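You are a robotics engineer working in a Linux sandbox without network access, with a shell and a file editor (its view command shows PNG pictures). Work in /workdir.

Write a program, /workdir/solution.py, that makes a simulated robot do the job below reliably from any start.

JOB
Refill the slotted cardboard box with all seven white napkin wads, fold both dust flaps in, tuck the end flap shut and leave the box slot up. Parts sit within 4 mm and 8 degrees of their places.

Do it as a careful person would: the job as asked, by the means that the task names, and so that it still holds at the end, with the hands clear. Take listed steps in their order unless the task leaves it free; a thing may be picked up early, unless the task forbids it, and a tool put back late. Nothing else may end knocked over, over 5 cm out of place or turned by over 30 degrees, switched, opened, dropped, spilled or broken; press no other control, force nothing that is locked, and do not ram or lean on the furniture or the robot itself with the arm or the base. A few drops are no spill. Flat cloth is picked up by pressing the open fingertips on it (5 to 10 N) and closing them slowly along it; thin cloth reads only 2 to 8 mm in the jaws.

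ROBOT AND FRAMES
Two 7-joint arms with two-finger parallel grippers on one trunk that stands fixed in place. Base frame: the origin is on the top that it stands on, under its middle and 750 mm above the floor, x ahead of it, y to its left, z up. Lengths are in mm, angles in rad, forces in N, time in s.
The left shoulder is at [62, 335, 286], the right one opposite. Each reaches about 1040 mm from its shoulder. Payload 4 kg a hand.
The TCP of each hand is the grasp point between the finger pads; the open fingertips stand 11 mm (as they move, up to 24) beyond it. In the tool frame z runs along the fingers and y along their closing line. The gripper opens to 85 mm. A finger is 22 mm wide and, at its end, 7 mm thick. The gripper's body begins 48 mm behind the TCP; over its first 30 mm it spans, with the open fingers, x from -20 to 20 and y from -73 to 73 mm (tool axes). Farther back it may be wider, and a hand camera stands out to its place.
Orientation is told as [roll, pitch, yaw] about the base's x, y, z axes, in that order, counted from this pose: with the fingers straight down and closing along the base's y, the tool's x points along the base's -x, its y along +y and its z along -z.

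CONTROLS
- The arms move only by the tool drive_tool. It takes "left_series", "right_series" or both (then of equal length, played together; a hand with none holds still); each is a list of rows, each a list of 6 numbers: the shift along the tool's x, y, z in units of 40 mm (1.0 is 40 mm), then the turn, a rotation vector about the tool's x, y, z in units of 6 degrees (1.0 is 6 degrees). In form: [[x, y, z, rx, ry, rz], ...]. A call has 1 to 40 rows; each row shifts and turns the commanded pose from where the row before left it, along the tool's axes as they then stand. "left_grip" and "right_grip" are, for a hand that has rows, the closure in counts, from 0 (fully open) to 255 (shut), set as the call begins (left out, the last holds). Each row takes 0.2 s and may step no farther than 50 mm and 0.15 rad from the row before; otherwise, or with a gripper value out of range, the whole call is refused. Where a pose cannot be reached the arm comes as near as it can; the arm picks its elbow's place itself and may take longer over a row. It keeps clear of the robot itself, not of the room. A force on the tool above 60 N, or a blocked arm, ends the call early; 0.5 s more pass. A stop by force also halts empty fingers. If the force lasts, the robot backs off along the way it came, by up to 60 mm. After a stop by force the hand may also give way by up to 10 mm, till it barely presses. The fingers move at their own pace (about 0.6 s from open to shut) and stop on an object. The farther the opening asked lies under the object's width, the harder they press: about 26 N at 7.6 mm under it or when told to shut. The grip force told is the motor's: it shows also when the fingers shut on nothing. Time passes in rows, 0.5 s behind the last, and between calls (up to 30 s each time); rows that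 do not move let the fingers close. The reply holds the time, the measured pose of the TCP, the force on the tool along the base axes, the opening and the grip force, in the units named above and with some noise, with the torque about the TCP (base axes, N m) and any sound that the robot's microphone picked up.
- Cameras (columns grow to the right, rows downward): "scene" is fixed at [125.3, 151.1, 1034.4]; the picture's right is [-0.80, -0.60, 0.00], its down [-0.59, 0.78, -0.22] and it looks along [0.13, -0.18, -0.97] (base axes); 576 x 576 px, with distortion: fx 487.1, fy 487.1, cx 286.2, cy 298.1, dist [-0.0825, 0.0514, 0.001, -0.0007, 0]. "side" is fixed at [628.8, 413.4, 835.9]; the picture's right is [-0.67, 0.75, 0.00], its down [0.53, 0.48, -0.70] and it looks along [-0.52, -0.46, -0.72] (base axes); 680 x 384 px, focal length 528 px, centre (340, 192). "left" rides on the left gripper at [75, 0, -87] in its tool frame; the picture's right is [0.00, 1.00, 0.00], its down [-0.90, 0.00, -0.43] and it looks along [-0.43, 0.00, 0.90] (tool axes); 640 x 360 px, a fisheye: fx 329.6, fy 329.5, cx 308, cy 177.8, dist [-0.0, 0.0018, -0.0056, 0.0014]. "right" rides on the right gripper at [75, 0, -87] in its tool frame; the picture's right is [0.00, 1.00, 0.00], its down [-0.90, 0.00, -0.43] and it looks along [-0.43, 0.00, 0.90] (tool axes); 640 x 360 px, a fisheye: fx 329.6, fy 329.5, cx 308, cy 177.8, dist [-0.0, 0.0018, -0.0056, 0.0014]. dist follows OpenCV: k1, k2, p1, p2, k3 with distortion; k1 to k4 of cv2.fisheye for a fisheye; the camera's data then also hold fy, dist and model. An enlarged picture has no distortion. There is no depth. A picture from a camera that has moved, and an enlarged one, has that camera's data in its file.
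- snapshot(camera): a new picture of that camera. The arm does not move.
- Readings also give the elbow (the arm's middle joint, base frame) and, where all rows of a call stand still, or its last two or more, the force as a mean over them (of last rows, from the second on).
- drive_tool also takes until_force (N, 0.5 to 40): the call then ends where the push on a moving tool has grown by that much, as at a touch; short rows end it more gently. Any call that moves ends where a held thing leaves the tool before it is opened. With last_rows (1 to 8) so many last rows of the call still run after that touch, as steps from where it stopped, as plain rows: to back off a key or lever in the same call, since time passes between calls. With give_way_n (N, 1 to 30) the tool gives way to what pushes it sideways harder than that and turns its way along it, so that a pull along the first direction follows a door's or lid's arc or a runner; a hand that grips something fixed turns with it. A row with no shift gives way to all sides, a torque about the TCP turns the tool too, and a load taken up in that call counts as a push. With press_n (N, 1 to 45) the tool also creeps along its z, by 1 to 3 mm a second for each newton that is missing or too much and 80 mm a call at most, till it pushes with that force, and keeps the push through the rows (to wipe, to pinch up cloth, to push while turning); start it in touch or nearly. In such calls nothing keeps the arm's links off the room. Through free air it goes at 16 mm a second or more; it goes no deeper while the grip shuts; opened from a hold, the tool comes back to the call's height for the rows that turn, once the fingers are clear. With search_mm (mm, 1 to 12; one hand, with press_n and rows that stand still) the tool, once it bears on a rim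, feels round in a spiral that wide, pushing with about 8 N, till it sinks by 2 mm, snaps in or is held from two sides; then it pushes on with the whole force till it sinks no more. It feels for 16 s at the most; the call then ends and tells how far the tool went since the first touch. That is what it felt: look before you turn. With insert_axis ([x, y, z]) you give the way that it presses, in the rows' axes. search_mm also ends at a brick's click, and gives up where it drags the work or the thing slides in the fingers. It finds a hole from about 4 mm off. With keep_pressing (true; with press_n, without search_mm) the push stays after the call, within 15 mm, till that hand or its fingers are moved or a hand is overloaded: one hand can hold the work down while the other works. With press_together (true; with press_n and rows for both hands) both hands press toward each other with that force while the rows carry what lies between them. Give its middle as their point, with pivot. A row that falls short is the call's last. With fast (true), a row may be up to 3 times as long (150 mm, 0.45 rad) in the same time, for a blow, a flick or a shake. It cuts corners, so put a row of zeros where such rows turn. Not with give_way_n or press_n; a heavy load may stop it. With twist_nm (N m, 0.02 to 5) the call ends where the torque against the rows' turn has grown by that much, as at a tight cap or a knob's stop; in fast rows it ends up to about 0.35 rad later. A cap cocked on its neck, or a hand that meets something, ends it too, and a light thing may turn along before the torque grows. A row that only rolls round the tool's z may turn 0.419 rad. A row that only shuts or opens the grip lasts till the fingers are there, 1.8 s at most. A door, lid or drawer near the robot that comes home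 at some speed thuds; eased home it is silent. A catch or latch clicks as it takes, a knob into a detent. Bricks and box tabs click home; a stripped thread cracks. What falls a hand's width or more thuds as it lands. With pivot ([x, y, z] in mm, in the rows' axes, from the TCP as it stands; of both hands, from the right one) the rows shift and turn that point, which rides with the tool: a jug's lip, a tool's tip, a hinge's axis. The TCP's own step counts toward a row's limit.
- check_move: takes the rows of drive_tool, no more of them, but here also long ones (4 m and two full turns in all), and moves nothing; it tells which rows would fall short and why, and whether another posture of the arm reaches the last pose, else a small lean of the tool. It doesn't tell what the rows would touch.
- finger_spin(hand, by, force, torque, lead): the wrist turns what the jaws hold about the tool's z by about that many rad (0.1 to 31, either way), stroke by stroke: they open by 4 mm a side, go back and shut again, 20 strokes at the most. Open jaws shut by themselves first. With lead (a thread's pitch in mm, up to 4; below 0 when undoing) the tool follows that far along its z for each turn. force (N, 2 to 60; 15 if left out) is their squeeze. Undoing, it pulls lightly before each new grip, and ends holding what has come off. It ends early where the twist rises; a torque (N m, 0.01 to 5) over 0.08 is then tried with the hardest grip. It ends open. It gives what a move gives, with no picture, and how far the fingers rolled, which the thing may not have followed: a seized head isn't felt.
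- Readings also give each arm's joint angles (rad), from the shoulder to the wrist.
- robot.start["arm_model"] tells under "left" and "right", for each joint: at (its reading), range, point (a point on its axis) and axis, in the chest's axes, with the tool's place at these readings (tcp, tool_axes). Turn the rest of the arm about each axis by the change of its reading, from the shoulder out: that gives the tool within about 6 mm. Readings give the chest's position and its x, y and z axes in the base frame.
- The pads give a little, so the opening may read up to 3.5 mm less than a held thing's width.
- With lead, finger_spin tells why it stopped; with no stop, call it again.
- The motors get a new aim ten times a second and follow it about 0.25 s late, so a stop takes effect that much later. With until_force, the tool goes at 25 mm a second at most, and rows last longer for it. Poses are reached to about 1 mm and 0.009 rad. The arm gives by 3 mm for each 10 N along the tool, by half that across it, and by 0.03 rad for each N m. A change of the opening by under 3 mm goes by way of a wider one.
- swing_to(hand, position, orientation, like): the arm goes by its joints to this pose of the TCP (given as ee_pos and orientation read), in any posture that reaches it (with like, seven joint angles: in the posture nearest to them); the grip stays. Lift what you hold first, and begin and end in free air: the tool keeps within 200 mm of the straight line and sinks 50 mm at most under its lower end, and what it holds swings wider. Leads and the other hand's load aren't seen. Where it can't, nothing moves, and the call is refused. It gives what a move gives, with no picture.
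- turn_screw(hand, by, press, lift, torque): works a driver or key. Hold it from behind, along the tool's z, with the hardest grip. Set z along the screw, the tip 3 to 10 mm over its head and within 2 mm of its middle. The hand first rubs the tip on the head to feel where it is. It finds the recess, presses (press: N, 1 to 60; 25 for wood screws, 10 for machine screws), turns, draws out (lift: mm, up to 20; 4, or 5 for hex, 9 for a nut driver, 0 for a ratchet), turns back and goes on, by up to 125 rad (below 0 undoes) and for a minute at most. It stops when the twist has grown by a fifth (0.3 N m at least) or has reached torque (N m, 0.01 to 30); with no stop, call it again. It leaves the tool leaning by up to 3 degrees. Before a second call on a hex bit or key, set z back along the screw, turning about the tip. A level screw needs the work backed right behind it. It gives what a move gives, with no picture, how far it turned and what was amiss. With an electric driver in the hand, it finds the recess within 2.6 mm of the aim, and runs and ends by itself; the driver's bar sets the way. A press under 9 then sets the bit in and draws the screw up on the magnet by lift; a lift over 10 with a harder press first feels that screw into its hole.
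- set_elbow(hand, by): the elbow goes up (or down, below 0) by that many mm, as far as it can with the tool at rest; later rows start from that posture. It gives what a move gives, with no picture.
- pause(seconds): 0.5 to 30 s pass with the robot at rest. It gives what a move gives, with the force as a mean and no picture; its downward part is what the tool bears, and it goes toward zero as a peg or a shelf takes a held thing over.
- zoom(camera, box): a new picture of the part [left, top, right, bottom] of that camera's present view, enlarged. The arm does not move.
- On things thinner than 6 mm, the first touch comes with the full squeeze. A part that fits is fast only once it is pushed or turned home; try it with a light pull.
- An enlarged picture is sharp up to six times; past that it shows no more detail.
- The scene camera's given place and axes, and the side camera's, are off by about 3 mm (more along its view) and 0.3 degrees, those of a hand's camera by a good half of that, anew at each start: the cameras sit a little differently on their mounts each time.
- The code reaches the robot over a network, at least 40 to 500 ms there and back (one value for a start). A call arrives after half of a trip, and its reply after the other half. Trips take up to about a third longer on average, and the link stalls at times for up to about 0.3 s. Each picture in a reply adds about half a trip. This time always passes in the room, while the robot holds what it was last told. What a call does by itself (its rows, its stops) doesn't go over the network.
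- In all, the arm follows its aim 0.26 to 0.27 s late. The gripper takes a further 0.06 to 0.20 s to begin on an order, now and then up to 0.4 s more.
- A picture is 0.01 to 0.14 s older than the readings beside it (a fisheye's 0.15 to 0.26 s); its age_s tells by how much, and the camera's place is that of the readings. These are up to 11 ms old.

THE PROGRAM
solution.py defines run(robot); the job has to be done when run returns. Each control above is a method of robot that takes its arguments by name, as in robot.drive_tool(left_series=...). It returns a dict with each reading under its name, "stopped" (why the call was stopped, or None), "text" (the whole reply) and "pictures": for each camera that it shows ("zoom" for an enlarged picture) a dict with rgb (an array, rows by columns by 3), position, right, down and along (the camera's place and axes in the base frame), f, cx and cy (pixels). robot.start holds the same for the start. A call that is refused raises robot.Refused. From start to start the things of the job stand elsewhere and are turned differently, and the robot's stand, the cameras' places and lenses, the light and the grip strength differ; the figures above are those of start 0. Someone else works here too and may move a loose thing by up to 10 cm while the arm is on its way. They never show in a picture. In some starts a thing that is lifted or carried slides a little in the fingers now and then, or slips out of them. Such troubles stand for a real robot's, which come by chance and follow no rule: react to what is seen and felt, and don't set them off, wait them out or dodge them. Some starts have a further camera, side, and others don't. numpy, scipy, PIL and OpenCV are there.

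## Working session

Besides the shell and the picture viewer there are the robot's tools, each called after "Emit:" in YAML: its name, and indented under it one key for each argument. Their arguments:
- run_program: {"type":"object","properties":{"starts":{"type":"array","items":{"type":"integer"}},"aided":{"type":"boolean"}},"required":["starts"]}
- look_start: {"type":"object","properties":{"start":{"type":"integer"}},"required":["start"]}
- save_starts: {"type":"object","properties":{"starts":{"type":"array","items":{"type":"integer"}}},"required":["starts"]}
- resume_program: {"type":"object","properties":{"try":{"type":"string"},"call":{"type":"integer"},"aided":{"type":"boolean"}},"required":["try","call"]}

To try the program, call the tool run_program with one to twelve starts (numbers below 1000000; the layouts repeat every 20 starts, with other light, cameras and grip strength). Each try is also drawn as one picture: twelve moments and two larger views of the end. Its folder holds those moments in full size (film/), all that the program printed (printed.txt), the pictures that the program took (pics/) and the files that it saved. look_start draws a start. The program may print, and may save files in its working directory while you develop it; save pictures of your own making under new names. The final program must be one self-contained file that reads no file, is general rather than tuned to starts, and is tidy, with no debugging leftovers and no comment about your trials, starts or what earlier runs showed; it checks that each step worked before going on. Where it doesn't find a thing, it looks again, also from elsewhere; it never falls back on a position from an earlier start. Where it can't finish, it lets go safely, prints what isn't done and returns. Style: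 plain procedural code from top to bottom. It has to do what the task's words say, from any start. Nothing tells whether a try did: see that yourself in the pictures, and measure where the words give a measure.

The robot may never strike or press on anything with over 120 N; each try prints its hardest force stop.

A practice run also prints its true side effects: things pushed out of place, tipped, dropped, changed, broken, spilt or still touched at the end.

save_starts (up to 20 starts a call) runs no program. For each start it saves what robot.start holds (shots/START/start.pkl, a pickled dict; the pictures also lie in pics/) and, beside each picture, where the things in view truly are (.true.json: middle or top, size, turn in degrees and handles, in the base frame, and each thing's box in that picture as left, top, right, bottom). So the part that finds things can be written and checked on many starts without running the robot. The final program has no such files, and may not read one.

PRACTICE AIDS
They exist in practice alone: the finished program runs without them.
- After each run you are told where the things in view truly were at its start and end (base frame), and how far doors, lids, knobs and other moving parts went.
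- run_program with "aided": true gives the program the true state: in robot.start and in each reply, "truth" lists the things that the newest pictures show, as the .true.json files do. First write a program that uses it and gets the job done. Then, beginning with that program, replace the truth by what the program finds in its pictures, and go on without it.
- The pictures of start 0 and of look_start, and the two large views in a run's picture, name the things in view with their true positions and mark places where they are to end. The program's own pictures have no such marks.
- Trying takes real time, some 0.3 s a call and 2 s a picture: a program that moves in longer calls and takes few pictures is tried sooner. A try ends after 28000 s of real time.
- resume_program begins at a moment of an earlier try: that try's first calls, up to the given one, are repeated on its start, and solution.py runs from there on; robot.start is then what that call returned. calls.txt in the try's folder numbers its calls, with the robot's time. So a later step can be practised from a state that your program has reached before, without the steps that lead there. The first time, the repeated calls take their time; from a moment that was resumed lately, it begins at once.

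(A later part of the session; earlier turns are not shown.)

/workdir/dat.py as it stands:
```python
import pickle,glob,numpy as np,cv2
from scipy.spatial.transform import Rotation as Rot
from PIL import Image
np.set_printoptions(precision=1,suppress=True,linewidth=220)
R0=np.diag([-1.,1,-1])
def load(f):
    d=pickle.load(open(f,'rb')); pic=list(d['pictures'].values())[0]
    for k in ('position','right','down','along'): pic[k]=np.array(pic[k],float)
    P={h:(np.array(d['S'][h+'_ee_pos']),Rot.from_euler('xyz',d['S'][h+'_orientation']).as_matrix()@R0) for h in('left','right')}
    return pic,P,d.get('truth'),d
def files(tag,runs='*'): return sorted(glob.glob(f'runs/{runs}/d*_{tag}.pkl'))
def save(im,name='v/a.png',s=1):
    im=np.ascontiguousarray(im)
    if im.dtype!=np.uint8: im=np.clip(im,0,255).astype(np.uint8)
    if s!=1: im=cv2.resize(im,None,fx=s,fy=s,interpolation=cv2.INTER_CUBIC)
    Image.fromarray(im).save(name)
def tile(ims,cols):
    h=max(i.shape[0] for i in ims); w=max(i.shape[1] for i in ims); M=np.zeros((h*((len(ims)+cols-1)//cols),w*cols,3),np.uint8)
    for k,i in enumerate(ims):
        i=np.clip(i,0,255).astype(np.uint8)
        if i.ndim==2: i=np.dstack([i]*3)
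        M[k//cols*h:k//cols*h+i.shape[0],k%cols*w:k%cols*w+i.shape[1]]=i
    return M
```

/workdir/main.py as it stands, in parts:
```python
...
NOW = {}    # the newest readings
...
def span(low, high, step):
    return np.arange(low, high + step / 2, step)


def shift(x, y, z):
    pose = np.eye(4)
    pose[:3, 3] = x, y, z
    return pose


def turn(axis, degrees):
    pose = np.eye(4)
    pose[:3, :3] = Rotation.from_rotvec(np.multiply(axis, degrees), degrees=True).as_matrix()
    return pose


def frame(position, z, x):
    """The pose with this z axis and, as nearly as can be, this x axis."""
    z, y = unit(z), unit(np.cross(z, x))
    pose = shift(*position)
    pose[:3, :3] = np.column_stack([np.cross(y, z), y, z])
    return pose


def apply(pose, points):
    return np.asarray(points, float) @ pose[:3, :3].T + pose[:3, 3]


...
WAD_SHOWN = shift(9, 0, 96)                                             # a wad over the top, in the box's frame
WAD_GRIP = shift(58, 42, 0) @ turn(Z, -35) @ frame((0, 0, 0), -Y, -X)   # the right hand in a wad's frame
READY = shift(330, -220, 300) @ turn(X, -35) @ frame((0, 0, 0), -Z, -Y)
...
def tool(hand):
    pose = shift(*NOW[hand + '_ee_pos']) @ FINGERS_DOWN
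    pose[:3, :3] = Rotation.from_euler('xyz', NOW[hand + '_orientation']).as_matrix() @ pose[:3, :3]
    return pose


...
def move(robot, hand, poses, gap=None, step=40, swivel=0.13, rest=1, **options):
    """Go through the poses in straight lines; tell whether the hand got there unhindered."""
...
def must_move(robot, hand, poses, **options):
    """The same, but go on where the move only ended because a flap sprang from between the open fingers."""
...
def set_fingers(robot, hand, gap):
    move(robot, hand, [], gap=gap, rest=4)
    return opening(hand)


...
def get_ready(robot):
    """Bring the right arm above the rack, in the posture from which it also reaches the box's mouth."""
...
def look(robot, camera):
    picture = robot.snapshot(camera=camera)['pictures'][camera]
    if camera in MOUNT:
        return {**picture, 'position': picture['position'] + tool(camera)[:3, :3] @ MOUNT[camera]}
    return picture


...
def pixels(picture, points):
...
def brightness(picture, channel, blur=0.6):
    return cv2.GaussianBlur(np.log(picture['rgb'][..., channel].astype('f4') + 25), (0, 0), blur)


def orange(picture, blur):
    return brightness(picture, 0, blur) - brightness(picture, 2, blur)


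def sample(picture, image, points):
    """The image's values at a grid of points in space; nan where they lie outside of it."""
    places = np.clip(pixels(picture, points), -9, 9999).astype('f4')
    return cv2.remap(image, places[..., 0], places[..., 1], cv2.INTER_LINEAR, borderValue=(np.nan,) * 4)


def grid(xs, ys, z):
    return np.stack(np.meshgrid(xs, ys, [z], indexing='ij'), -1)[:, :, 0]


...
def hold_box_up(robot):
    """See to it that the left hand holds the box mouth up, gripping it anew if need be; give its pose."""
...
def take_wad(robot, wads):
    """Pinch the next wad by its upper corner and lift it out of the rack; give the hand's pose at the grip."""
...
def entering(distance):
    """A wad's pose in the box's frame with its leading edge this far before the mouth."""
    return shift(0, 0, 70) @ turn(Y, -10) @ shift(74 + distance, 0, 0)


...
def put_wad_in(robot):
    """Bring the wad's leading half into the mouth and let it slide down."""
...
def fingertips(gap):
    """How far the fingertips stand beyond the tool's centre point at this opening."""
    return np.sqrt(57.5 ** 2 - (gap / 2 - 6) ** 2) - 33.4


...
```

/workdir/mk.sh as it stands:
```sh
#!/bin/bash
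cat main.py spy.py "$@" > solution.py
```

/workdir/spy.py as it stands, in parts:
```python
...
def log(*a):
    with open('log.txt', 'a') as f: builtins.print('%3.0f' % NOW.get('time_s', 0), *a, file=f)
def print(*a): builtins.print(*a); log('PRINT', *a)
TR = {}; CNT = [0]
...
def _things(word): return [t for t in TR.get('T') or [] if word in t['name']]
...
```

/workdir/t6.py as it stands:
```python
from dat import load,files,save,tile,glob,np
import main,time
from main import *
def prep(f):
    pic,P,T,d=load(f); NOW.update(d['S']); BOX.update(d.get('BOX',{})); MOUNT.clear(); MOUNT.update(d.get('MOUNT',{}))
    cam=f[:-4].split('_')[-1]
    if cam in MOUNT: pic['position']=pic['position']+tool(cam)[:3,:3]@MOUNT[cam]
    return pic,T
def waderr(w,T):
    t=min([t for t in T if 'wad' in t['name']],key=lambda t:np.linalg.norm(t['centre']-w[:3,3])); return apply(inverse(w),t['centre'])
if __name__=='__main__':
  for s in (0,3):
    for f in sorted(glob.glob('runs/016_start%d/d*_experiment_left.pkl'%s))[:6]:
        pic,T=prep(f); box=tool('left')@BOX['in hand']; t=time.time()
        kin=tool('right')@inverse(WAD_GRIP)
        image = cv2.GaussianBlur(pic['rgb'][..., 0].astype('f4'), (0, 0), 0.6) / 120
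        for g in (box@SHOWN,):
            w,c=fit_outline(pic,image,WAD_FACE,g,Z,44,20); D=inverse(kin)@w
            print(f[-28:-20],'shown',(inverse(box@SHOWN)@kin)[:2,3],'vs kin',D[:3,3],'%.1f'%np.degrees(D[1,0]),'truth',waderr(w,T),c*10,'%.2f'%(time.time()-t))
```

View /workdir/v/a.png

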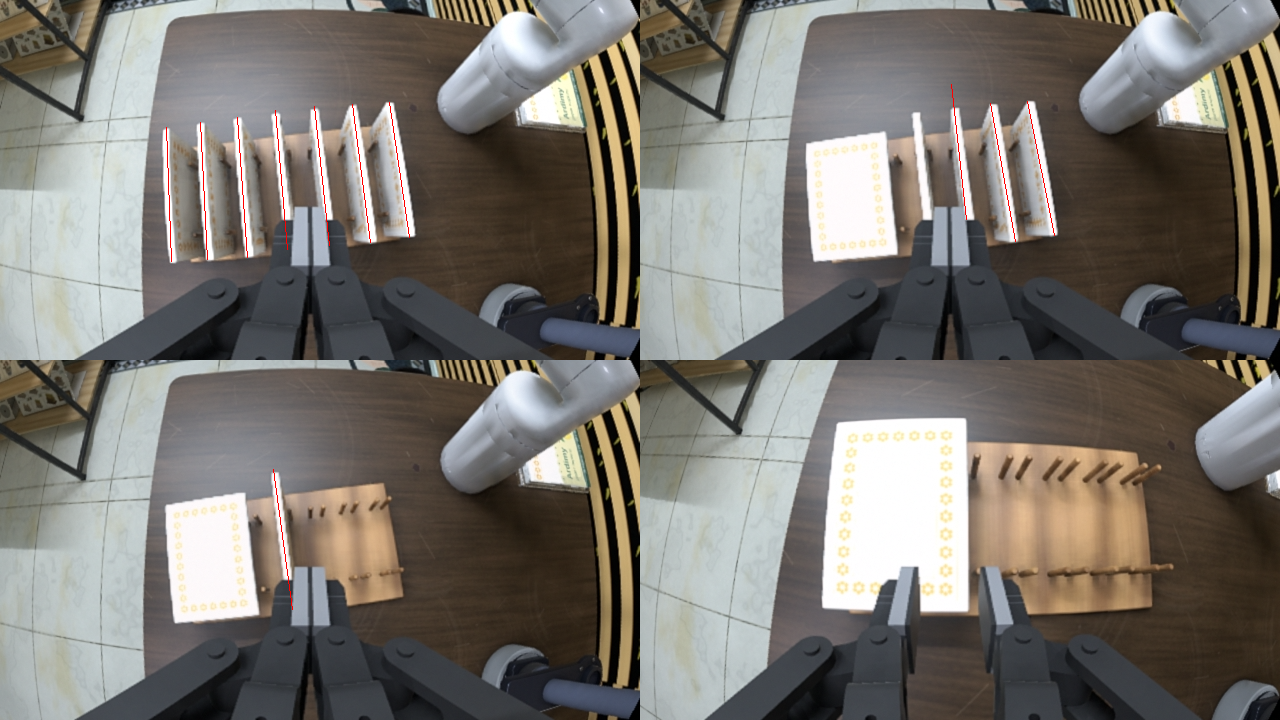

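```bash
cd /workdir && cat > x2.py <<'E'
def true_wad(robot, at, cam='right'):
    robot.snapshot(camera='scene')
    t = min(_things('wad'), key=lambda t: np.linalg.norm(np.array(t['centre']) - at))
    log('wad', t['centre'], t['yaw'], t['tilt'])
    return shift(*t['centre']) @ turn(Z, t['yaw'])
def down(w, x, y, z, gap, yaw=0):
    p = apply(w, (x, y, 0)); d = (w @ turn(Z, yaw))[:3, 0]
    if d[1] > 0: d = -d
    return frame((p[0], p[1], z + fingertips(gap)), -Z, d)
def experiment(robot):
    NOW.update(robot.start)
    hold_box_up(robot); wads = []
    take_wad(robot, wads)
    TR['all'] = 1
    w = shift(330, 0, 58) @ turn(Z, 90) @ turn(X, 60)
    must_move(robot, 'right', [shift(0, 0, 160) @ w @ WAD_GRIP, w @ WAD_GRIP], step=20)
    set_fingers(robot, 'right', 60)
    must_move(robot, 'right', [tool('right') @ shift(0, 0, -60), shift(0, 150, 0) @ READY], step=20, gap=0)
    look(robot, 'right')
    w = true_wad(robot, (330, 0, 0))
    # drag
    must_move(robot, 'right', [down(w, 0, 0, 60, 60), down(w, 0, 0, 14, 60)], gap=60, step=20)
    move(robot, 'right', [down(w, 0, 0, 0, 60)], step=2, until_force=2)
    move(robot, 'right', [], rest=4, press_n=4)
    h = tool('right')
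    move(robot, 'right', [shift(-30, 20, 0) @ h @ turn(Z, 20)], step=4, swivel=0.04, press_n=4)
    must_move(robot, 'right', [shift(0, 0, 60) @ tool('right')])
    w = true_wad(robot, (330, 0, 0))
    # cloth pinch
    must_move(robot, 'right', [down(w, 0, 0, 14, 80)], gap=80, step=20)
    move(robot, 'right', [down(w, 0, 0, 0, 80)], step=2, until_force=2)
    move(robot, 'right', [], rest=5, press_n=8)
    for g in (60, 40, 20, 0): move(robot, 'right', [], gap=g, rest=4, press_n=8)
    must_move(robot, 'right', [shift(0, 0, 60) @ tool('right')], step=10)
    w = true_wad(robot, (330, 0, 0))
    set_fingers(robot, 'right', 80)
    # corner pinch
    for inset in (22,):
        must_move(robot, 'right', [down(w, -74 + inset * .707, -53 + inset * .707, 40, 80, 45)], gap=80, step=20)
        move(robot, 'right', [down(w, -74 + inset * .707, -53 + inset * .707, 1, 55, 45)], step=3, until_force=3)
        for g in (70, 64, 58, 52): set_fingers(robot, 'right', g)
        true_wad(robot, (330, 0, 0))
        move(robot, 'right', [shift(0, 0, 40) @ tool('right')], step=5)
        true_wad(robot, (330, 0, 0))
E
./mk.sh x2.py; python -c "import solution"
```

```text
(no output)
```

Emit:
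run_program:
  starts: [2]
  aided: true

```text
start 2: the program ran to its end; ended at 64 s after 35 calls; force stops 0; side effects: wad is still touched; picture: runs/024_start2/film.png
truly, at the start (base frame, mm): slotted cardboard box middle [180.0, 80.0, 41.0], turned 88.0 degrees; white napkin wad middle [394.0, -223.0, 61.0], turned 86.0 degrees; white napkin wad middle [352.0, -220.0, 61.0], turned 86.0 degrees; white napkin wad middle [310.0, -217.0, 61.0], turned 86.0 degrees; white napkin wad middle [268.0, -214.0, 61.0], turned 86.0 degrees; white napkin wad middle [226.0, -211.0, 61.0], turned 86.0 degrees; white napkin wad middle [185.0, -208.0, 61.0], turned 86.0 degrees; white napkin wad middle [143.0, -205.0, 61.0], turned 86.0 degrees; front dust flap middle [243.0, -28.0, 39.0], turned to 111.0 degrees (shut 0.0, open 120.0); tuck tab middle [174.0, -78.0, 46.0], turned to 45.0 degrees (shut 0.0, open 80.0)
truly, at the end (base frame, mm): slotted cardboard box middle [238.0, 194.0, 41.0], turned 47.0 degrees; white napkin wad middle [339.0, -3.0, 116.0], turned 94.0 degrees; white napkin wad middle [354.0, -220.0, 61.0], turned 86.0 degrees; white napkin wad middle [312.0, -217.0, 61.0], turned 86.0 degrees; white napkin wad middle [270.0, -214.0, 61.0], turned 86.0 degrees; white napkin wad middle [229.0, -211.0, 61.0], turned 86.0 degrees; white napkin wad middle [187.0, -209.0, 61.0], turned 86.0 degrees; white napkin wad middle [145.0, -206.0, 61.0], turned 86.0 degrees; front dust flap middle [218.0, 70.0, 40.0], turned to 117.0 degrees (shut 0.0, open 120.0); tuck tab middle [133.0, 80.0, 53.0], turned to 43.1 degrees (shut 0.0, open 80.0); box end flap middle [155.0, 103.0, 24.0], turned to 56.4 degrees (shut 0.0, open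 90.0); rear dust flap middle [116.0, 163.0, 40.0], turned to 117.0 degrees (shut 0.0, open 120.0); wooden peg rack middle [270.0, -214.0, 28.0], turned 86.0 degrees
truly, parts that move: front dust flap turns from 0 (shut) to 120 (open) degrees: 111 at the start, 110.1 to 150 on the way, 117 at the end; tuck tab turns from 0 (shut) to 80 (open) degrees: 45 at the start, 23.1 to 45 on the way, 43.1 at the end; rear dust flap turns from 0 (shut) to 120 (open) degrees: 111.1 at the start, 110.1 to 150 on the way, 117 at the end; box end flap turns from 0 (shut) to 90 (open) degrees: 61.4 at the start, 22.6 to 62.4 on the way, 56.4 at the end
```

```bash
cd /workdir && cat runs/024_start2/log.txt | cut -c1-230 | sed 's/experiment //'
```

```text
 14 #11 calibrate_camera [-1.   0.1 -1.6]
 21 #16 grip_box c [ 0.3 -0.8  0. ] hinge [ 0.3 -0.5  0. ]
 52 #29 r [309.  50.  97.] F [ -5.5 -19.8   7.9] gap 8.4 [ 1.1  1.  -0.5  1.4 -2.3 -1.6 -0.5]  
 57 #30 set_fingers r [308.  50.  97.] F [ -5.3 -18.    7.9] gap 60.4 [ 1.1  1.  -0.5  1.4 -2.3 -1.6 -0.5]  
 59 #31 r [295.  58. 175.] F [-0.9 -0.2  0.5] gap 8.9 [ 1.1  0.9 -0.6  1.3 -2.4 -1.8 -0.3] stopped in row 9 (left hand): the held thing left the tool; the commanded pose is now the measured one 
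 61 FAILED ['experiment', 'must_move'] Trouble('the right arm did not get where it was sent')
 61 #32 run r [294.  58. 174.] F [ 0.4 -0.1  0.1] gap 8.9 [ 1.1  0.9 -0.6  1.3 -2.4 -1.8 -0.3]  
 61 END bo 56 fr 117 re 117 tu 43
```

```bash
cd /workdir && sed -i "s/    hold_box_up(robot); wads = \[\]/    hold_box_up(robot); wads = []; carry_box(robot, [shift(40, 190, 120) @ BOX_HELD]); log(NOW['left_joint angles'], tool('left')[:3, 3])/; s/w = shift(330, 0, 58) @ turn(Z, 90) @ turn(X, 60)/w = shift(330, -10, 58) @ turn(Z, 90) @ turn(X, 50)/" x2.py && ./mk.sh x2.py
```

```text
(no output)
```

Emit:
run_program:
  starts: [2]
  aided: true

```text
start 2: the program ran to its end; ended at 66 s after 36 calls; force stops 0; side effects: napkin box is still touched; picture: runs/025_start2/film.png
truly, at the start (base frame, mm): slotted cardboard box middle [180.0, 80.0, 41.0], turned 88.0 degrees; white napkin wad middle [394.0, -223.0, 61.0], turned 86.0 degrees; white napkin wad middle [352.0, -220.0, 61.0], turned 86.0 degrees; white napkin wad middle [310.0, -217.0, 61.0], turned 86.0 degrees; white napkin wad middle [268.0, -214.0, 61.0], turned 86.0 degrees; white napkin wad middle [226.0, -211.0, 61.0], turned 86.0 degrees; white napkin wad middle [185.0, -208.0, 61.0], turned 86.0 degrees; white napkin wad middle [143.0, -205.0, 61.0], turned 86.0 degrees; front dust flap middle [243.0, -28.0, 39.0], turned to 111.0 degrees (shut 0.0, open 120.0); tuck tab middle [174.0, -78.0, 46.0], turned to 45.0 degrees (shut 0.0, open 80.0)
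truly, at the end (base frame, mm): slotted cardboard box middle [313.0, 377.0, 199.0], turned 54.0 degrees; white napkin wad middle [322.0, -1.0, 4.0], turned 85.0 degrees; white napkin wad middle [352.0, -220.0, 61.0], turned 86.0 degrees; white napkin wad middle [310.0, -217.0, 61.0], turned 86.0 degrees; white napkin wad middle [268.0, -214.0, 61.0], turned 86.0 degrees; white napkin wad middle [226.0, -211.0, 61.0], turned 86.0 degrees; white napkin wad middle [184.0, -208.0, 61.0], turned 86.0 degrees; white napkin wad middle [142.0, -205.0, 61.0], turned 86.0 degrees; front dust flap middle [326.0, 281.0, 278.0], turned to 109.8 degrees (shut 0.0, open 120.0); rear dust flap middle [219.0, 361.0, 279.0], turned to 109.8 degrees (shut 0.0, open 120.0); box end flap middle [256.0, 298.0, 280.0], turned to 62.7 degrees (shut 0.0, open 90.0); tuck tab middle [254.0, 295.0, 323.0], turned to 44.9 degrees (shut 0.0, open 80.0); wooden peg rack middle [268.0, -214.0, 28.0], turned 86.0 degrees; marker pen middle [32.0, 653.0, 9.0], turned 70.0 degrees
truly, parts that move: front dust flap turns from 0 (shut) to 120 (open) degrees: 111 at the start, 109.8 to 111 on the way, 109.8 at the end; tuck tab turns from 0 (shut) to 80 (open) degrees: 45 at the start, 44.9 to 45 on the way, 44.9 at the end; rear dust flap turns from 0 (shut) to 120 (open) degrees: 111.1 at the start, 109.8 to 111.1 on the way, 109.8 at the end; box end flap turns from 0 (shut) to 90 (open) degrees: 61.4 at the start, 61.4 to 62.7 on the way, 62.7 at the end
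```

```bash
cd /workdir && cat runs/025_start2/log.txt | cut -c1-200 | sed 's/experiment //'
```

```text
 14 #11 calibrate_camera [-0.9  0.2 -1.7]
 21 #16 grip_box c [-0.4 -0.4  0. ] hinge [0.6 0.4 0. ]
 27 #19 l [361. 440. 181.] F [ 0.5 -0.1 -1.1] gap 48.0 [-1.1  1.6 -1.9  1.5  0.7  2.1  3.1]  left hand out of reach, approached as far as the arm can: row 10 (row 10: joint 6, 7 at its end 
 30 [-1.136, 1.634, -1.936, 1.475, 0.728, 2.051, 3.063] [361.  440.1 180.8]
 54 #30 r [305.  47.  91.] F [0.1 0.1 1. ] gap 8.5 [ 1.2  1.  -0.5  1.4 -2.2 -1.6 -0.6]  
 60 #31 set_fingers r [305.  47.  91.] F [-1.  -0.4  0.3] gap 59.8 [ 1.2  1.  -0.5  1.4 -2.2 -1.6 -0.6]  
 62 #32 r [281.  72. 117.] F [0.1 0.2 0.5] gap 0.0 [ 1.2  1.  -0.5  1.3 -2.2 -1.7 -0.6]  right hand out of reach, approached as far as the arm can: row 4 (row 4: the arm would meet the othe
 63 FAILED ['experiment', 'must_move'] Trouble('the right arm did not get where it was sent')
 63 #33 run r [282.  72. 117.] F [0.6 0.7 0.1] gap 0.0 [ 1.2  1.  -0.5  1.3 -2.2 -1.7 -0.6]  
 63 END bo 63 fr 110 re 110 tu 45
```

```bash
cd /workdir && python - <<'E'
s=open('x2.py').read()
a=s.index("    hold_box_up(robot)"); b=s.index("    look(robot, 'right')")
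s=s[:a]+"    TR['all'] = 1\n    must_move(robot, 'right', [shift(20, -30, 100) @ tool('right'), shift(0, 150, 0) @ READY], step=20, gap=0)\n"+s[b:]
open('x2.py','w').write(s)
E
./mk.sh x2.py
```

```text
(no output)
```

Emit:
resume_program:
  try: "025_start2"
  call: 32
  aided: true

```text
start 2: the program ran to its end; ended at 95 s after 21 calls; force stops 0; side effects: napkin box is still touched; picture: runs/026_start2/film.png
truly, at the start (base frame, mm): slotted cardboard box middle [180.0, 80.0, 41.0], turned 88.0 degrees; white napkin wad middle [394.0, -223.0, 61.0], turned 86.0 degrees; white napkin wad middle [352.0, -220.0, 61.0], turned 86.0 degrees; white napkin wad middle [310.0, -217.0, 61.0], turned 86.0 degrees; white napkin wad middle [268.0, -214.0, 61.0], turned 86.0 degrees; white napkin wad middle [226.0, -211.0, 61.0], turned 86.0 degrees; white napkin wad middle [185.0, -208.0, 61.0], turned 86.0 degrees; white napkin wad middle [143.0, -205.0, 61.0], turned 86.0 degrees; front dust flap middle [243.0, -28.0, 39.0], turned to 111.0 degrees (shut 0.0, open 120.0); tuck tab middle [174.0, -78.0, 46.0], turned to 45.0 degrees (shut 0.0, open 80.0)
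truly, at the end (base frame, mm): slotted cardboard box middle [313.0, 377.0, 199.0], turned 54.0 degrees; white napkin wad middle [313.0, 6.0, 4.0], turned 82.0 degrees; white napkin wad middle [352.0, -220.0, 61.0], turned 86.0 degrees; white napkin wad middle [310.0, -217.0, 61.0], turned 86.0 degrees; white napkin wad middle [268.0, -214.0, 61.0], turned 86.0 degrees; white napkin wad middle [226.0, -211.0, 61.0], turned 86.0 degrees; white napkin wad middle [184.0, -208.0, 61.0], turned 86.0 degrees; white napkin wad middle [142.0, -205.0, 61.0], turned 86.0 degrees; front dust flap middle [326.0, 281.0, 278.0], turned to 109.3 degrees (shut 0.0, open 120.0); rear dust flap middle [219.0, 361.0, 279.0], turned to 109.3 degrees (shut 0.0, open 120.0); box end flap middle [256.0, 298.0, 280.0], turned to 63.1 degrees (shut 0.0, open 90.0); wooden peg rack middle [268.0, -214.0, 28.0], turned 86.0 degrees; tuck tab middle [254.0, 295.0, 323.0], turned to 44.9 degrees (shut 0.0, open 80.0); marker pen middle [32.0, 653.0, 9.0], turned 70.0 degrees
truly, parts that move: front dust flap turns from 0 (shut) to 120 (open) degrees: 111 at the start, 109.3 to 111 on the way, 109.3 at the end; tuck tab turns from 0 (shut) to 80 (open) degrees: 45 at the start, 44.9 to 45 on the way, 44.9 at the end; rear dust flap turns from 0 (shut) to 120 (open) degrees: 111.1 at the start, 109.3 to 111.1 on the way, 109.3 at the end; box end flap turns from 0 (shut) to 90 (open) degrees: 61.4 at the start, 61.4 to 63.1 on the way, 63.1 at the end
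```

```bash
cd /workdir && cat runs/026_start2/log.txt | cut -c1-200 | sed 's/experiment //'
```

```text
 63 #1 r [331. -71. 301.] F [ 0.  -0.2 -0.3] gap 0.0 [ 0.6  0.6 -0.7  1.3 -2.6 -1.9  0.3]  
 67 wad [322.0, -1.0, 4.0] 85.0 0
 67 #4 r [323.  -0.  31.] F [-1.1 -0.1 -0.3] gap 60.6 [ 0.5  0.8 -0.6  1.9 -2.4 -0.7 -0.1]  
 71 #5 r [322.  -1.  27.] F [-0.3 -0.7  0.3] gap 60.6 [ 0.5  0.8 -0.6  1.9 -2.4 -0.7 -0.1] stopped in row 5 (right hand): the force on the tool changed by as much as was asked; the commande
 73 #6 r [322.  -1.  27.] F [-0.6 -1.8  5.7] gap 60.6 [ 0.5  0.8 -0.6  1.9 -2.4 -0.7 -0.1]  
 74 #7 r [292.  19.  27.] F [-0.2 -2.3  5.3] gap 60.7 [ 0.6  0.8 -0.5  1.9 -2.5 -0.6 -0.5]  
 77 #8 r [290.  20.  86.] F [ 0.7 -0.6 -0.2] gap 60.4 [ 0.6  0.7 -0.6  1.9 -2.6 -0.8 -0.4]  
 78 wad [313.0, 5.0, 4.0] 82.0 0
 78 #10 r [314.   3.  27.] F [-0.2  0.3  0.8] gap 80.2 [ 0.5  0.8 -0.6  1.9 -2.4 -0.7 -0.2]  
 80 #11 r [315.   4.  21.] F [ 0.2 -0.3  0.9] gap 80.2 [ 0.5  0.8 -0.6  1.9 -2.4 -0.7 -0.2] stopped in row 6 (right hand): the force on the tool changed by as much as was asked; the command
 82 #12 r [315.   4.  21.] F [-1.4 -1.9  8.9] gap 81.0 [ 0.5  0.8 -0.6  1.9 -2.4 -0.7 -0.2]  
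 84 #13 r [315.   5.  27.] F [-0.6  1.3  6.5] gap 60.6 [ 0.5  0.8 -0.6  1.9 -2.4 -0.7 -0.2]  
 85 #14 r [315.   5.  31.] F [-0.6  0.9  8.3] gap 38.7 [ 0.5  0.8 -0.6  1.9 -2.4 -0.7 -0.2]  
 88 #15 r [314.   4.  32.] F [ 0.2 -1.5  0.5] gap 19.3 [ 0.5  0.8 -0.6  1.9 -2.4 -0.7 -0.2] stopped in row 2 (right hand): the held thing left the tool; the commanded pose is now the measur
 89 #16 r [314.   6.  32.] F [-1.3 -0.5  8.9] gap 0.0 [ 0.5  0.8 -0.6  1.9 -2.4 -0.7 -0.2]  
 91 #17 r [314.   6.  34.] F [-0.6  0.   0.7] gap 0.0 [ 0.5  0.8 -0.6  1.9 -2.4 -0.7 -0.2] stopped in row 2 (right hand): the held thing left the tool; the commanded pose is now the measure
 92 FAILED ['experiment', 'must_move'] Trouble('the right arm did not get where it was sent')
 92 #18 run r [314.   6.  34.] F [ 0.3 -0.1  0.8] gap 0.0 [ 0.5  0.8 -0.6  1.9 -2.4 -0.7 -0.2]  
 92 END bo 63 fr 109 re 109 tu 45
```

```bash
cd /workdir && python - <<'E'
s=open('x2.py').read()
a=s.index("    # drag"); b=s.index("    # corner pinch")
s=s[:a]+s[b:]
s+='''    w = true_wad(robot, (330, 0, 0))
    w = w @ turn(Z, 180) if w[1, 0] < 0 else w
    must_move(robot, 'right', [shift(0, 0, 60) @ tool('right'), down(w, 0, 70, 40, 60, 90)], gap=60)
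    move(robot, 'right', [down(w, 0, 70, -4, 60, 90)], step=3, until_force=2)
'''
s=s.replace("down(w, 0, 70, 40, 60, 90)","down(w, 0, 72, 40, 70)").replace("down(w, 0, 70, -4, 60, 90)","down(w, 0, 72, -4, 70)").replace("gap=60)\n    move(robot, 'right', [down(w, 0, 72","gap=70)\n    move(robot, 'right', [down(w, 0, 72")
s=s.replace("down(w, 0, 72, 40, 70)","down(w, 0, 72, 40, 70, 90)").replace("down(w, 0, 72, -4, 70)","down(w, 0, 72, -4, 70, 90)")
open('x2.py','w').write(s)
E
./mk.sh x2.py; tail -12 x2.py
```

```text
    # corner pinch
    for inset in (22,):
        must_move(robot, 'right', [down(w, -74 + inset * .707, -53 + inset * .707, 40, 80, 45)], gap=80, step=20)
        move(robot, 'right', [down(w, -74 + inset * .707, -53 + inset * .707, 1, 55, 45)], step=3, until_force=3)
        for g in (70, 64, 58, 52): set_fingers(robot, 'right', g)
        true_wad(robot, (330, 0, 0))
        move(robot, 'right', [shift(0, 0, 40) @ tool('right')], step=5)
        true_wad(robot, (330, 0, 0))
    w = true_wad(robot, (330, 0, 0))
    w = w @ turn(Z, 180) if w[1, 0] < 0 else w
    must_move(robot, 'right', [shift(0, 0, 60) @ tool('right'), down(w, 0, 72, 40, 70, 90)], gap=70)
    move(robot, 'right', [down(w, 0, 72, -4, 70, 90)], step=3, until_force=2)
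```

Emit:
resume_program:
  try: "025_start2"
  call: 32
  aided: true

```text
start 2: the program ran to its end; ended at 90 s after 15 calls; force stops 0; side effects: napkin box is still touched; picture: runs/027_start2/film.png
truly, at the start (base frame, mm): slotted cardboard box middle [180.0, 80.0, 41.0], turned 88.0 degrees; white napkin wad middle [394.0, -223.0, 61.0], turned 86.0 degrees; white napkin wad middle [352.0, -220.0, 61.0], turned 86.0 degrees; white napkin wad middle [310.0, -217.0, 61.0], turned 86.0 degrees; white napkin wad middle [268.0, -214.0, 61.0], turned 86.0 degrees; white napkin wad middle [226.0, -211.0, 61.0], turned 86.0 degrees; white napkin wad middle [185.0, -208.0, 61.0], turned 86.0 degrees; white napkin wad middle [143.0, -205.0, 61.0], turned 86.0 degrees; front dust flap middle [243.0, -28.0, 39.0], turned to 111.0 degrees (shut 0.0, open 120.0); tuck tab middle [174.0, -78.0, 46.0], turned to 45.0 degrees (shut 0.0, open 80.0)
truly, at the end (base frame, mm): slotted cardboard box middle [314.0, 377.0, 200.0], turned 54.0 degrees; white napkin wad middle [318.0, 7.0, 4.0], turned 83.0 degrees; white napkin wad middle [352.0, -220.0, 61.0], turned 86.0 degrees; white napkin wad middle [310.0, -217.0, 61.0], turned 86.0 degrees; white napkin wad middle [268.0, -214.0, 61.0], turned 86.0 degrees; white napkin wad middle [226.0, -211.0, 61.0], turned 86.0 degrees; white napkin wad middle [184.0, -208.0, 61.0], turned 86.0 degrees; white napkin wad middle [142.0, -205.0, 61.0], turned 86.0 degrees; front dust flap middle [326.0, 280.0, 279.0], turned to 109.4 degrees (shut 0.0, open 120.0); rear dust flap middle [219.0, 360.0, 280.0], turned to 109.4 degrees (shut 0.0, open 120.0); box end flap middle [256.0, 298.0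, 281.0], turned to 63.0 degrees (shut 0.0, open 90.0); tuck tab middle [254.0, 295.0, 324.0], turned to 44.9 degrees (shut 0.0, open 80.0); wooden peg rack middle [268.0, -214.0, 28.0], turned 86.0 degrees; marker pen middle [32.0, 653.0, 9.0], turned 70.0 degrees
truly, parts that move: front dust flap turns from 0 (shut) to 120 (open) degrees: 111 at the start, 109.4 to 111 on the way, 109.4 at the end; tuck tab turns from 0 (shut) to 80 (open) degrees: 45 at the start, 44.9 to 45 on the way, 44.9 at the end; rear dust flap turns from 0 (shut) to 120 (open) degrees: 109.9 at the start, 109.4 to 109.9 on the way, 109.4 at the end; box end flap turns from 0 (shut) to 90 (open) degrees: 62.6 at the start, 62.6 to 63 on the way, 63 at the end
```

```bash
cd /workdir && cat runs/027_start2/log.txt | cut -c1-200 | sed 's/experiment //'
```

```text
 63 #1 r [331. -71. 301.] F [ 0.  -0.2 -0.3] gap 0.0 [ 0.6  0.6 -0.7  1.3 -2.6 -1.9  0.3]  
 67 wad [322.0, -1.0, 4.0] 85.0 0
 67 #4 r [355. -63.  53.] F [0.8 0.  0.1] gap 79.9 [ 0.2  0.8 -0.9  2.  -2.2 -0.8  0.7]  
 71 #5 r [355. -62.  20.] F [-0.2 -0.7 -0.2] gap 79.9 [ 0.2  0.9 -0.8  2.  -2.2 -0.7  0.6]  
 74 #6 set_fingers r [355. -62.  20.] F [0.3 0.3 1.1] gap 69.9 [ 0.2  0.9 -0.8  2.  -2.2 -0.7  0.6]  
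 75 #7 set_fingers r [355. -62.  20.] F [-0.3  0.  -0.6] gap 63.9 [ 0.2  0.9 -0.8  2.  -2.2 -0.7  0.6]  
 77 #8 set_fingers r [355. -62.  20.] F [-0.9  1.  -0.3] gap 57.8 [ 0.2  0.9 -0.8  2.  -2.2 -0.7  0.6]  
 79 #9 set_fingers r [355. -62.  21.] F [0.  0.  2.2] gap 51.9 [ 0.2  0.9 -0.8  2.  -2.2 -0.7  0.6]  
 80 wad [319.0, 6.0, 4.0] 84.0 0
 80 #11 r [354. -61.  60.] F [ 0.4 -1.1  0.2] gap 51.9 [ 0.2  0.8 -0.9  2.  -2.3 -0.8  0.7]  
 83 wad [318.0, 7.0, 4.0] 83.0 0
 83 wad [318.0, 7.0, 4.0] 83.0 0
 83 #14 r [247.  14.  57.] F [-0.9 -0.5  0.3] gap 70.1 [ 0.4  0.9 -1.   2.  -2.1 -0.9  1. ]  
 86 #15 r [247.  17.  16.] F [-0.7 -1.   0.4] gap 70.1 [ 0.5  0.9 -0.9  2.  -2.  -0.8  0.9] stopped in row 15 (right hand): the force on the tool changed by as much as was asked; the comman
 90 END bo 63 fr 109 re 109 tu 45
```

```bash
cd /workdir && cat > t11.py <<'E'
from t6 import *
def flower_view(picture):
    points = grid(span(40, 620, 1), span(-560, 240, 1), 40)
    tint = sample(picture, orange(picture, 0.7), points)
    tint = np.nan_to_num(tint)
    spots = cv2.GaussianBlur(tint, (0, 0), 2.5) - cv2.GaussianBlur(tint, (0, 0), 6)
    blue = np.nan_to_num(sample(picture, brightness(picture, 2), points))
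    return points, tint, spots, blue
if __name__=='__main__':
  ims=[]
  for f in ['022_start18/d143_find_wad_right','023_start27/d069_find_wad_right','023_start27/d151_find_wad_right','026_start2/d002_experiment_right']:
    pic,T=prep('runs/%s.pkl'%f)
    p,t,s,b=flower_view(pic)
    rgb=np.nan_to_num(sample(pic,pic['rgb'].astype('f4'),p))
    sl=np.s_[100:520,200:720]
    ims+=[rgb[sl],128+s[sl]*1500,(cv2.GaussianBlur(t,(0,0),6)[sl])*400+50]
  save(tile(ims,3),s=0.8)
E
python t11.py
```

```text
(no output)
```

View /workdir/v/a.png

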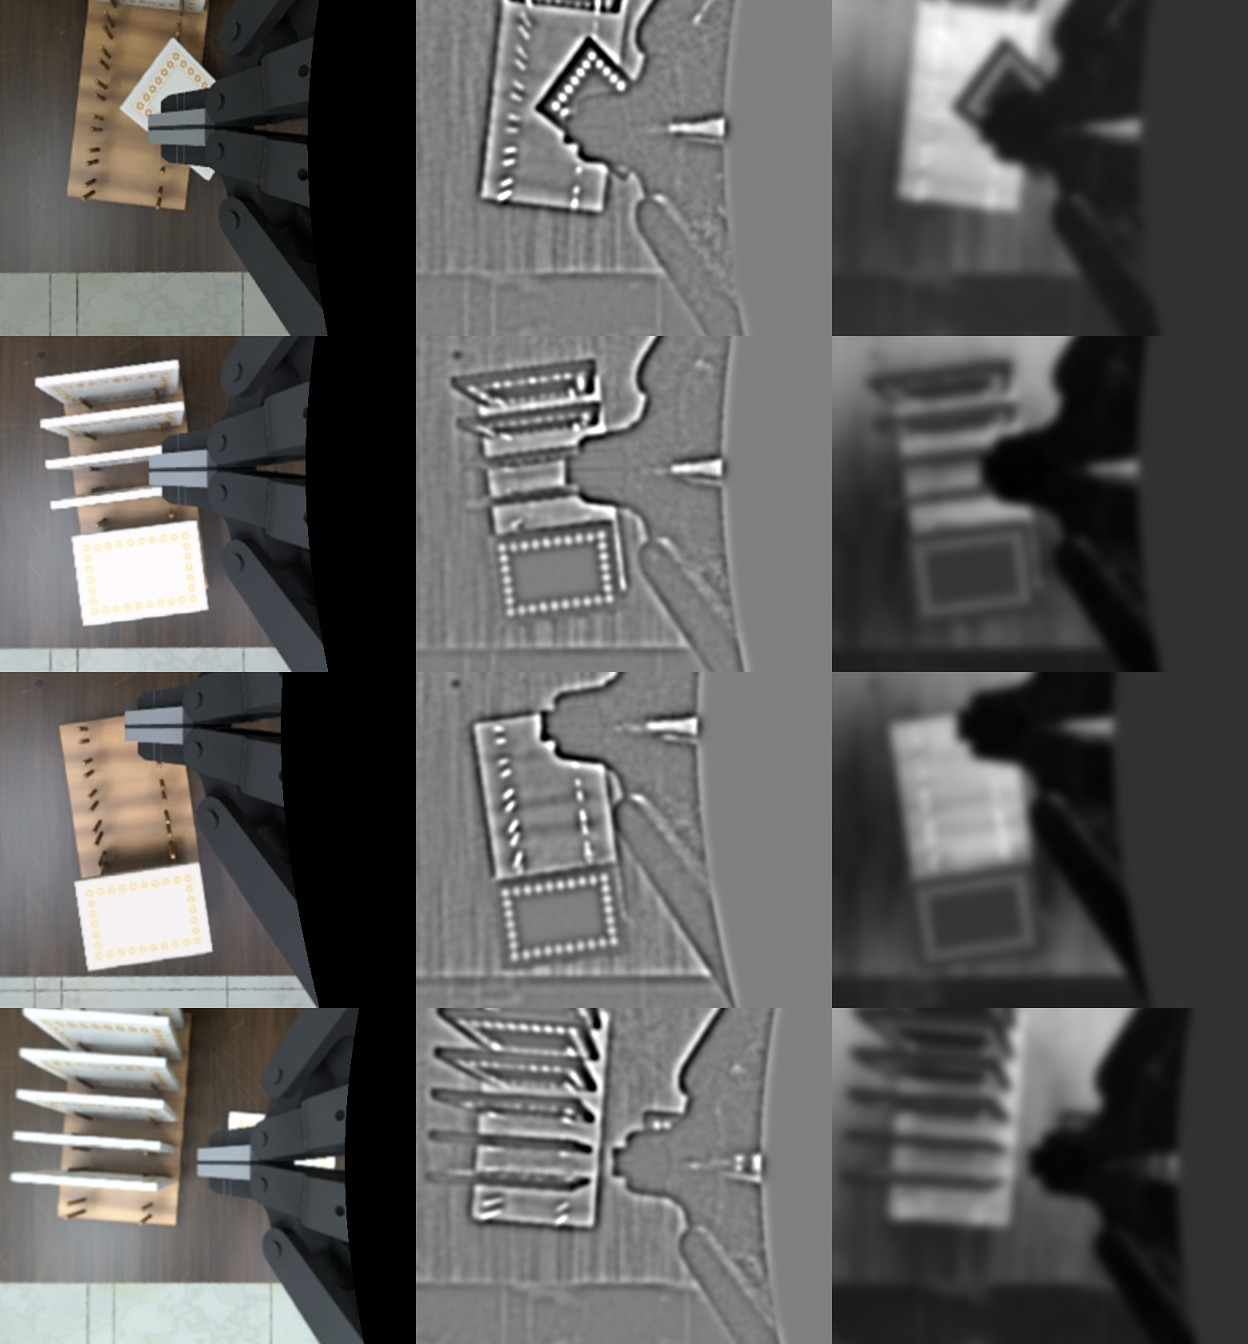

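```bash
cd /workdir && cat > x3.py <<'E'
LOOKS = [(-20, 90, 30), (-170, 70, 10), (170, 70, 10), (100, 300, 40), (-60, 280, 40), (0, -30, 30)]
def survey(robot):
    for l in LOOKS:
        move(robot, 'right', [shift(*l) @ READY], gap=0, rest=2); look(robot, 'right')
    robot.snapshot(camera='scene')
    log('SURVEY', CNT[0], [(*np.round(t['centre']).astype(int).tolist(), t['yaw'], t['tilt']) for t in _things('wad') if abs(t['centre'][2] - 61) > 1.5 or t['tilt'] != 90])
def drop(robot, wads, by, swing, lean):
    grip = take_wad(robot, wads)
    h = tool('right')
    must_move(robot, 'right', [shift(*by) @ h @ turn(Y, swing) @ turn(X, lean)], step=20)
    set_fingers(robot, 'right', 30)
    move(robot, 'right', [shift(0, 0, 60) @ tool('right'), READY])
    survey(robot)
def experiment(robot):
    NOW.update(robot.start)
    box = hold_box_up(robot); wads = []
    seed = int(abs(robot.start['pictures']['scene']['position'][0]) * 10)
    rng = np.random.default_rng(seed)
    for k in range(3):
        if k != 1:
            take_wad(robot, wads); put_wad_in(robot)
        by = np.array([rng.uniform(-25, 15), rng.uniform(-10, 20), rng.uniform(10, 50)]) + (k == 2) * np.array([30, 70, 60])
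        drop(robot, wads, by, rng.uniform(-45, 0), rng.uniform(-10, 10))
    if seed % 2 == 0 or 1:
      get_ready(robot)
      for a in (15, 35, 60, 85, 100):
        grip = shift(62, 45, 0) @ turn(Z, -a) @ frame((0, 0, 0), -Y, -X)
        between = box @ entering(120) @ grip
        between[:3, 3] = 290, -120, 380
        out = []
        for p in [between, box @ shift(150, 0, 15) @ WAD_SHOWN @ grip, box @ shift(90, 0, 5) @ WAD_SHOWN @ grip, box @ WAD_SHOWN @ grip, box @ shift(100, 0, 0) @ WAD_SHOWN @ grip, box @ entering(20) @ grip, box @ entering(-62) @ grip, box @ entering(98) @ grip, shift(0, 60, 0) @ between, READY]:
            ok = move(robot, 'right', [p], gap=0, step=30); out.append(NOW['right_joint angles'])
            if not ok: log('a', a, 'failed', len(out)); move(robot, 'right', [shift(*100 * box[:3, 0]) @ tool('right'), between]); break
        log('a', a, np.min(out, 0), np.max(out, 0))
        get_ready(robot)
      log([r for r in robot.start['arm_model']['right']['range']])
E
./mk.sh x3.py; python -c "import solution"
```

```text
(no output)
```

Emit:
run_program:
  starts: [2]
  aided: true

```text
start 2: the program ran to its end; ended at 184 s after 114 calls; force stops 0; side effects: napkin box is still touched; picture: runs/028_start2/film.png
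truly, at the start (base frame, mm): slotted cardboard box middle [180.0, 80.0, 41.0], turned 88.0 degrees; white napkin wad middle [394.0, -223.0, 61.0], turned 86.0 degrees; white napkin wad middle [352.0, -220.0, 61.0], turned 86.0 degrees; white napkin wad middle [310.0, -217.0, 61.0], turned 86.0 degrees; white napkin wad middle [268.0, -214.0, 61.0], turned 86.0 degrees; white napkin wad middle [226.0, -211.0, 61.0], turned 86.0 degrees; white napkin wad middle [185.0, -208.0, 61.0], turned 86.0 degrees; white napkin wad middle [143.0, -205.0, 61.0], turned 86.0 degrees; front dust flap middle [243.0, -28.0, 39.0], turned to 111.0 degrees (shut 0.0, open 120.0); tuck tab middle [174.0, -78.0, 46.0], turned to 45.0 degrees (shut 0.0, open 80.0)
truly, at the end (base frame, mm): slotted cardboard box middle [281.0, 229.0, 105.0], turned 54.0 degrees; white napkin wad middle [272.0, 213.0, 72.0], turned -126.0 degrees; white napkin wad middle [338.0, -211.0, 91.0], turned 100.0 degrees; white napkin wad middle [314.0, -224.0, 61.0], turned 85.0 degrees; white napkin wad middle [272.0, -220.0, 61.0], turned 85.0 degrees; white napkin wad middle [230.0, -216.0, 61.0], turned 85.0 degrees; white napkin wad middle [188.0, -212.0, 61.0], turned 85.0 degrees; white napkin wad middle [146.0, -208.0, 61.0], turned 85.0 degrees; front dust flap middle [293.0, 134.0, 185.0], turned to 106.5 degrees (shut 0.0, open 120.0); rear dust flap middle [187.0, 212.0, 185.0], turned to 106.5 degrees (shut 0.0, open 120.0); box end flap middle [222.0, 149.0, 186.0], turned to 65.6 degrees (shut 0.0, open 90.0); tuck tab middle [219.0, 145.0, 229.0], turned to 44.9 degrees (shut 0.0, open 80.0); wooden peg rack middle [271.0, -220.0, 28.0], turned 85.0 degrees
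truly, parts that move: front dust flap turns from 0 (shut) to 120 (open) degrees: 111 at the start, 106.5 to 111 on the way, 106.5 at the end; tuck tab turns from 0 (shut) to 80 (open) degrees: 45 at the start, 44.9 to 45 on the way, 44.9 at the end; rear dust flap turns from 0 (shut) to 120 (open) degrees: 111.1 at the start, 106.5 to 111.1 on the way, 106.5 at the end; box end flap turns from 0 (shut) to 90 (open) degrees: 61.4 at the start, 61.4 to 65.6 on the way, 65.6 at the end
```

```bash
cd /workdir && cat runs/028_start2/log.txt | cut -c1-260 | sed 's/experiment //'
```

```text
 14 #11 calibrate_camera [-1.1  0.1 -1.3]
 20 #16 grip_box c [ 0.5 -0.9  0. ] hinge [ 0.6 -0.8  0. ]
 20 #17 hold_box_up l [264. 211. 118.] F [-0.2  0.2 -0.4] gap 0.0  stopped in row 9 (left hand): the held thing left the tool; the commanded pose is now the measured one 
 35 #28 grip_box c [ 0.7 -2.2  0. ] hinge [ 0.9 -0.3  0. ]
113 #66 survey r [458. -14. 328.] F [-0.6 -0.2  1. ] gap 0.0 [ 1.1  0.9  0.6  0.7 -3.1 -2.   1. ]  right hand out of reach, approached as far as the arm can: row 5 (row 5: joint 5, 6 at its end (1 is at the sh
116 #68 survey r [364.  22. 334.] F [ 0.3 -0.2  0.5] gap 0.0 [ 1.2  0.8  0.5  0.8 -3.1 -2.1  0.8]  right hand out of reach, approached as far as the arm can: row 4 (row 4: joint 5, 6 at its end (1 is at the sh
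120 SURVEY 72 [(272, 212, 72, -126.0, 50), (332, -202, 90, 104.0, 60), (309, -217, 61, 86.0, 88)]
126 #75 measure_wad None [4.3 0.  0.9 0.  3.3 5.8]
132 #81 take_wad r [ 271. -149.  116.] F [-0.1  0.2  0.9] gap 23.7  stopped in row 10 (right hand): the force on the tool changed by as much as was asked; the commanded pose now  
146 #90 take_wad r [ 274. -150.  116.] F [-0.1  0.5 -0.6] gap 23.9  stopped in row 9 (right hand): the force on the tool changed by as much as was asked; the commanded pose now l 
160 #99 take_wad r [ 273. -152.  116.] F [ 0.1  0.  -0.4] gap 23.8  stopped in row 10 (right hand): the force on the tool changed by as much as was asked; the commanded pose now  
173 #108 take_wad r [ 276. -153.  116.] F [-1.  -0.5  1. ] gap 24.1  stopped in row 10 (right hand): the force on the tool changed by as much as was asked; the commanded pose now  
181 FAILED ['experiment', 'drop', 'take_wad'] Trouble('a wad could not be taken')
181 END bo 66 fr 106 re 106 tu 45
```

```bash
cd /workdir && cat > t11.py <<'E'
from t6 import *
FLOWER_RING = np.array([(x, y) for x in span(-58.5, 58.5, 13) for y in span(-37.5, 37.5, 12.5) if abs(x) > 58 or abs(y) > 37])
def spot_flowers(picture):
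    points = grid(span(40, 640, 1), span(-560, 300, 1), 50)
    tint, shade = (np.nan_to_num(sample(picture, image, points)) for image in (orange(picture, 0.7), brightness(picture, 2)))
    wide = cv2.GaussianBlur(tint, (0, 0), 6)
    spots = cv2.GaussianBlur(tint, (0, 0), 2.2) - wide
    peaks = (spots > 0.025) & (spots == cv2.dilate(spots, np.ones((5, 5))))
    return points[peaks & (cv2.GaussianBlur(shade, (0, 0), 4) > np.percentile(brightness(picture, 2), 99) - 0.75) & (wide < cv2.erode(wide,np.ones((21,21)))+0.2)]
if __name__=='__main__':
  ims=[]
  for f in sorted(glob.glob('runs/028_start2/d*survey_right.pkl')):
    pic,T=prep(f); im=pic['rgb'].copy()
    p=spot_flowers(pic); print(len(p))
    for u,v in pixels(pic,p).round().astype(int): cv2.circle(im,(int(u),int(v)),1,(0,0,255),-1)
    ims.append(im)
  save(tile(ims,2))
E
python t11.py
```

```text
87
64
90
112
94
53
```

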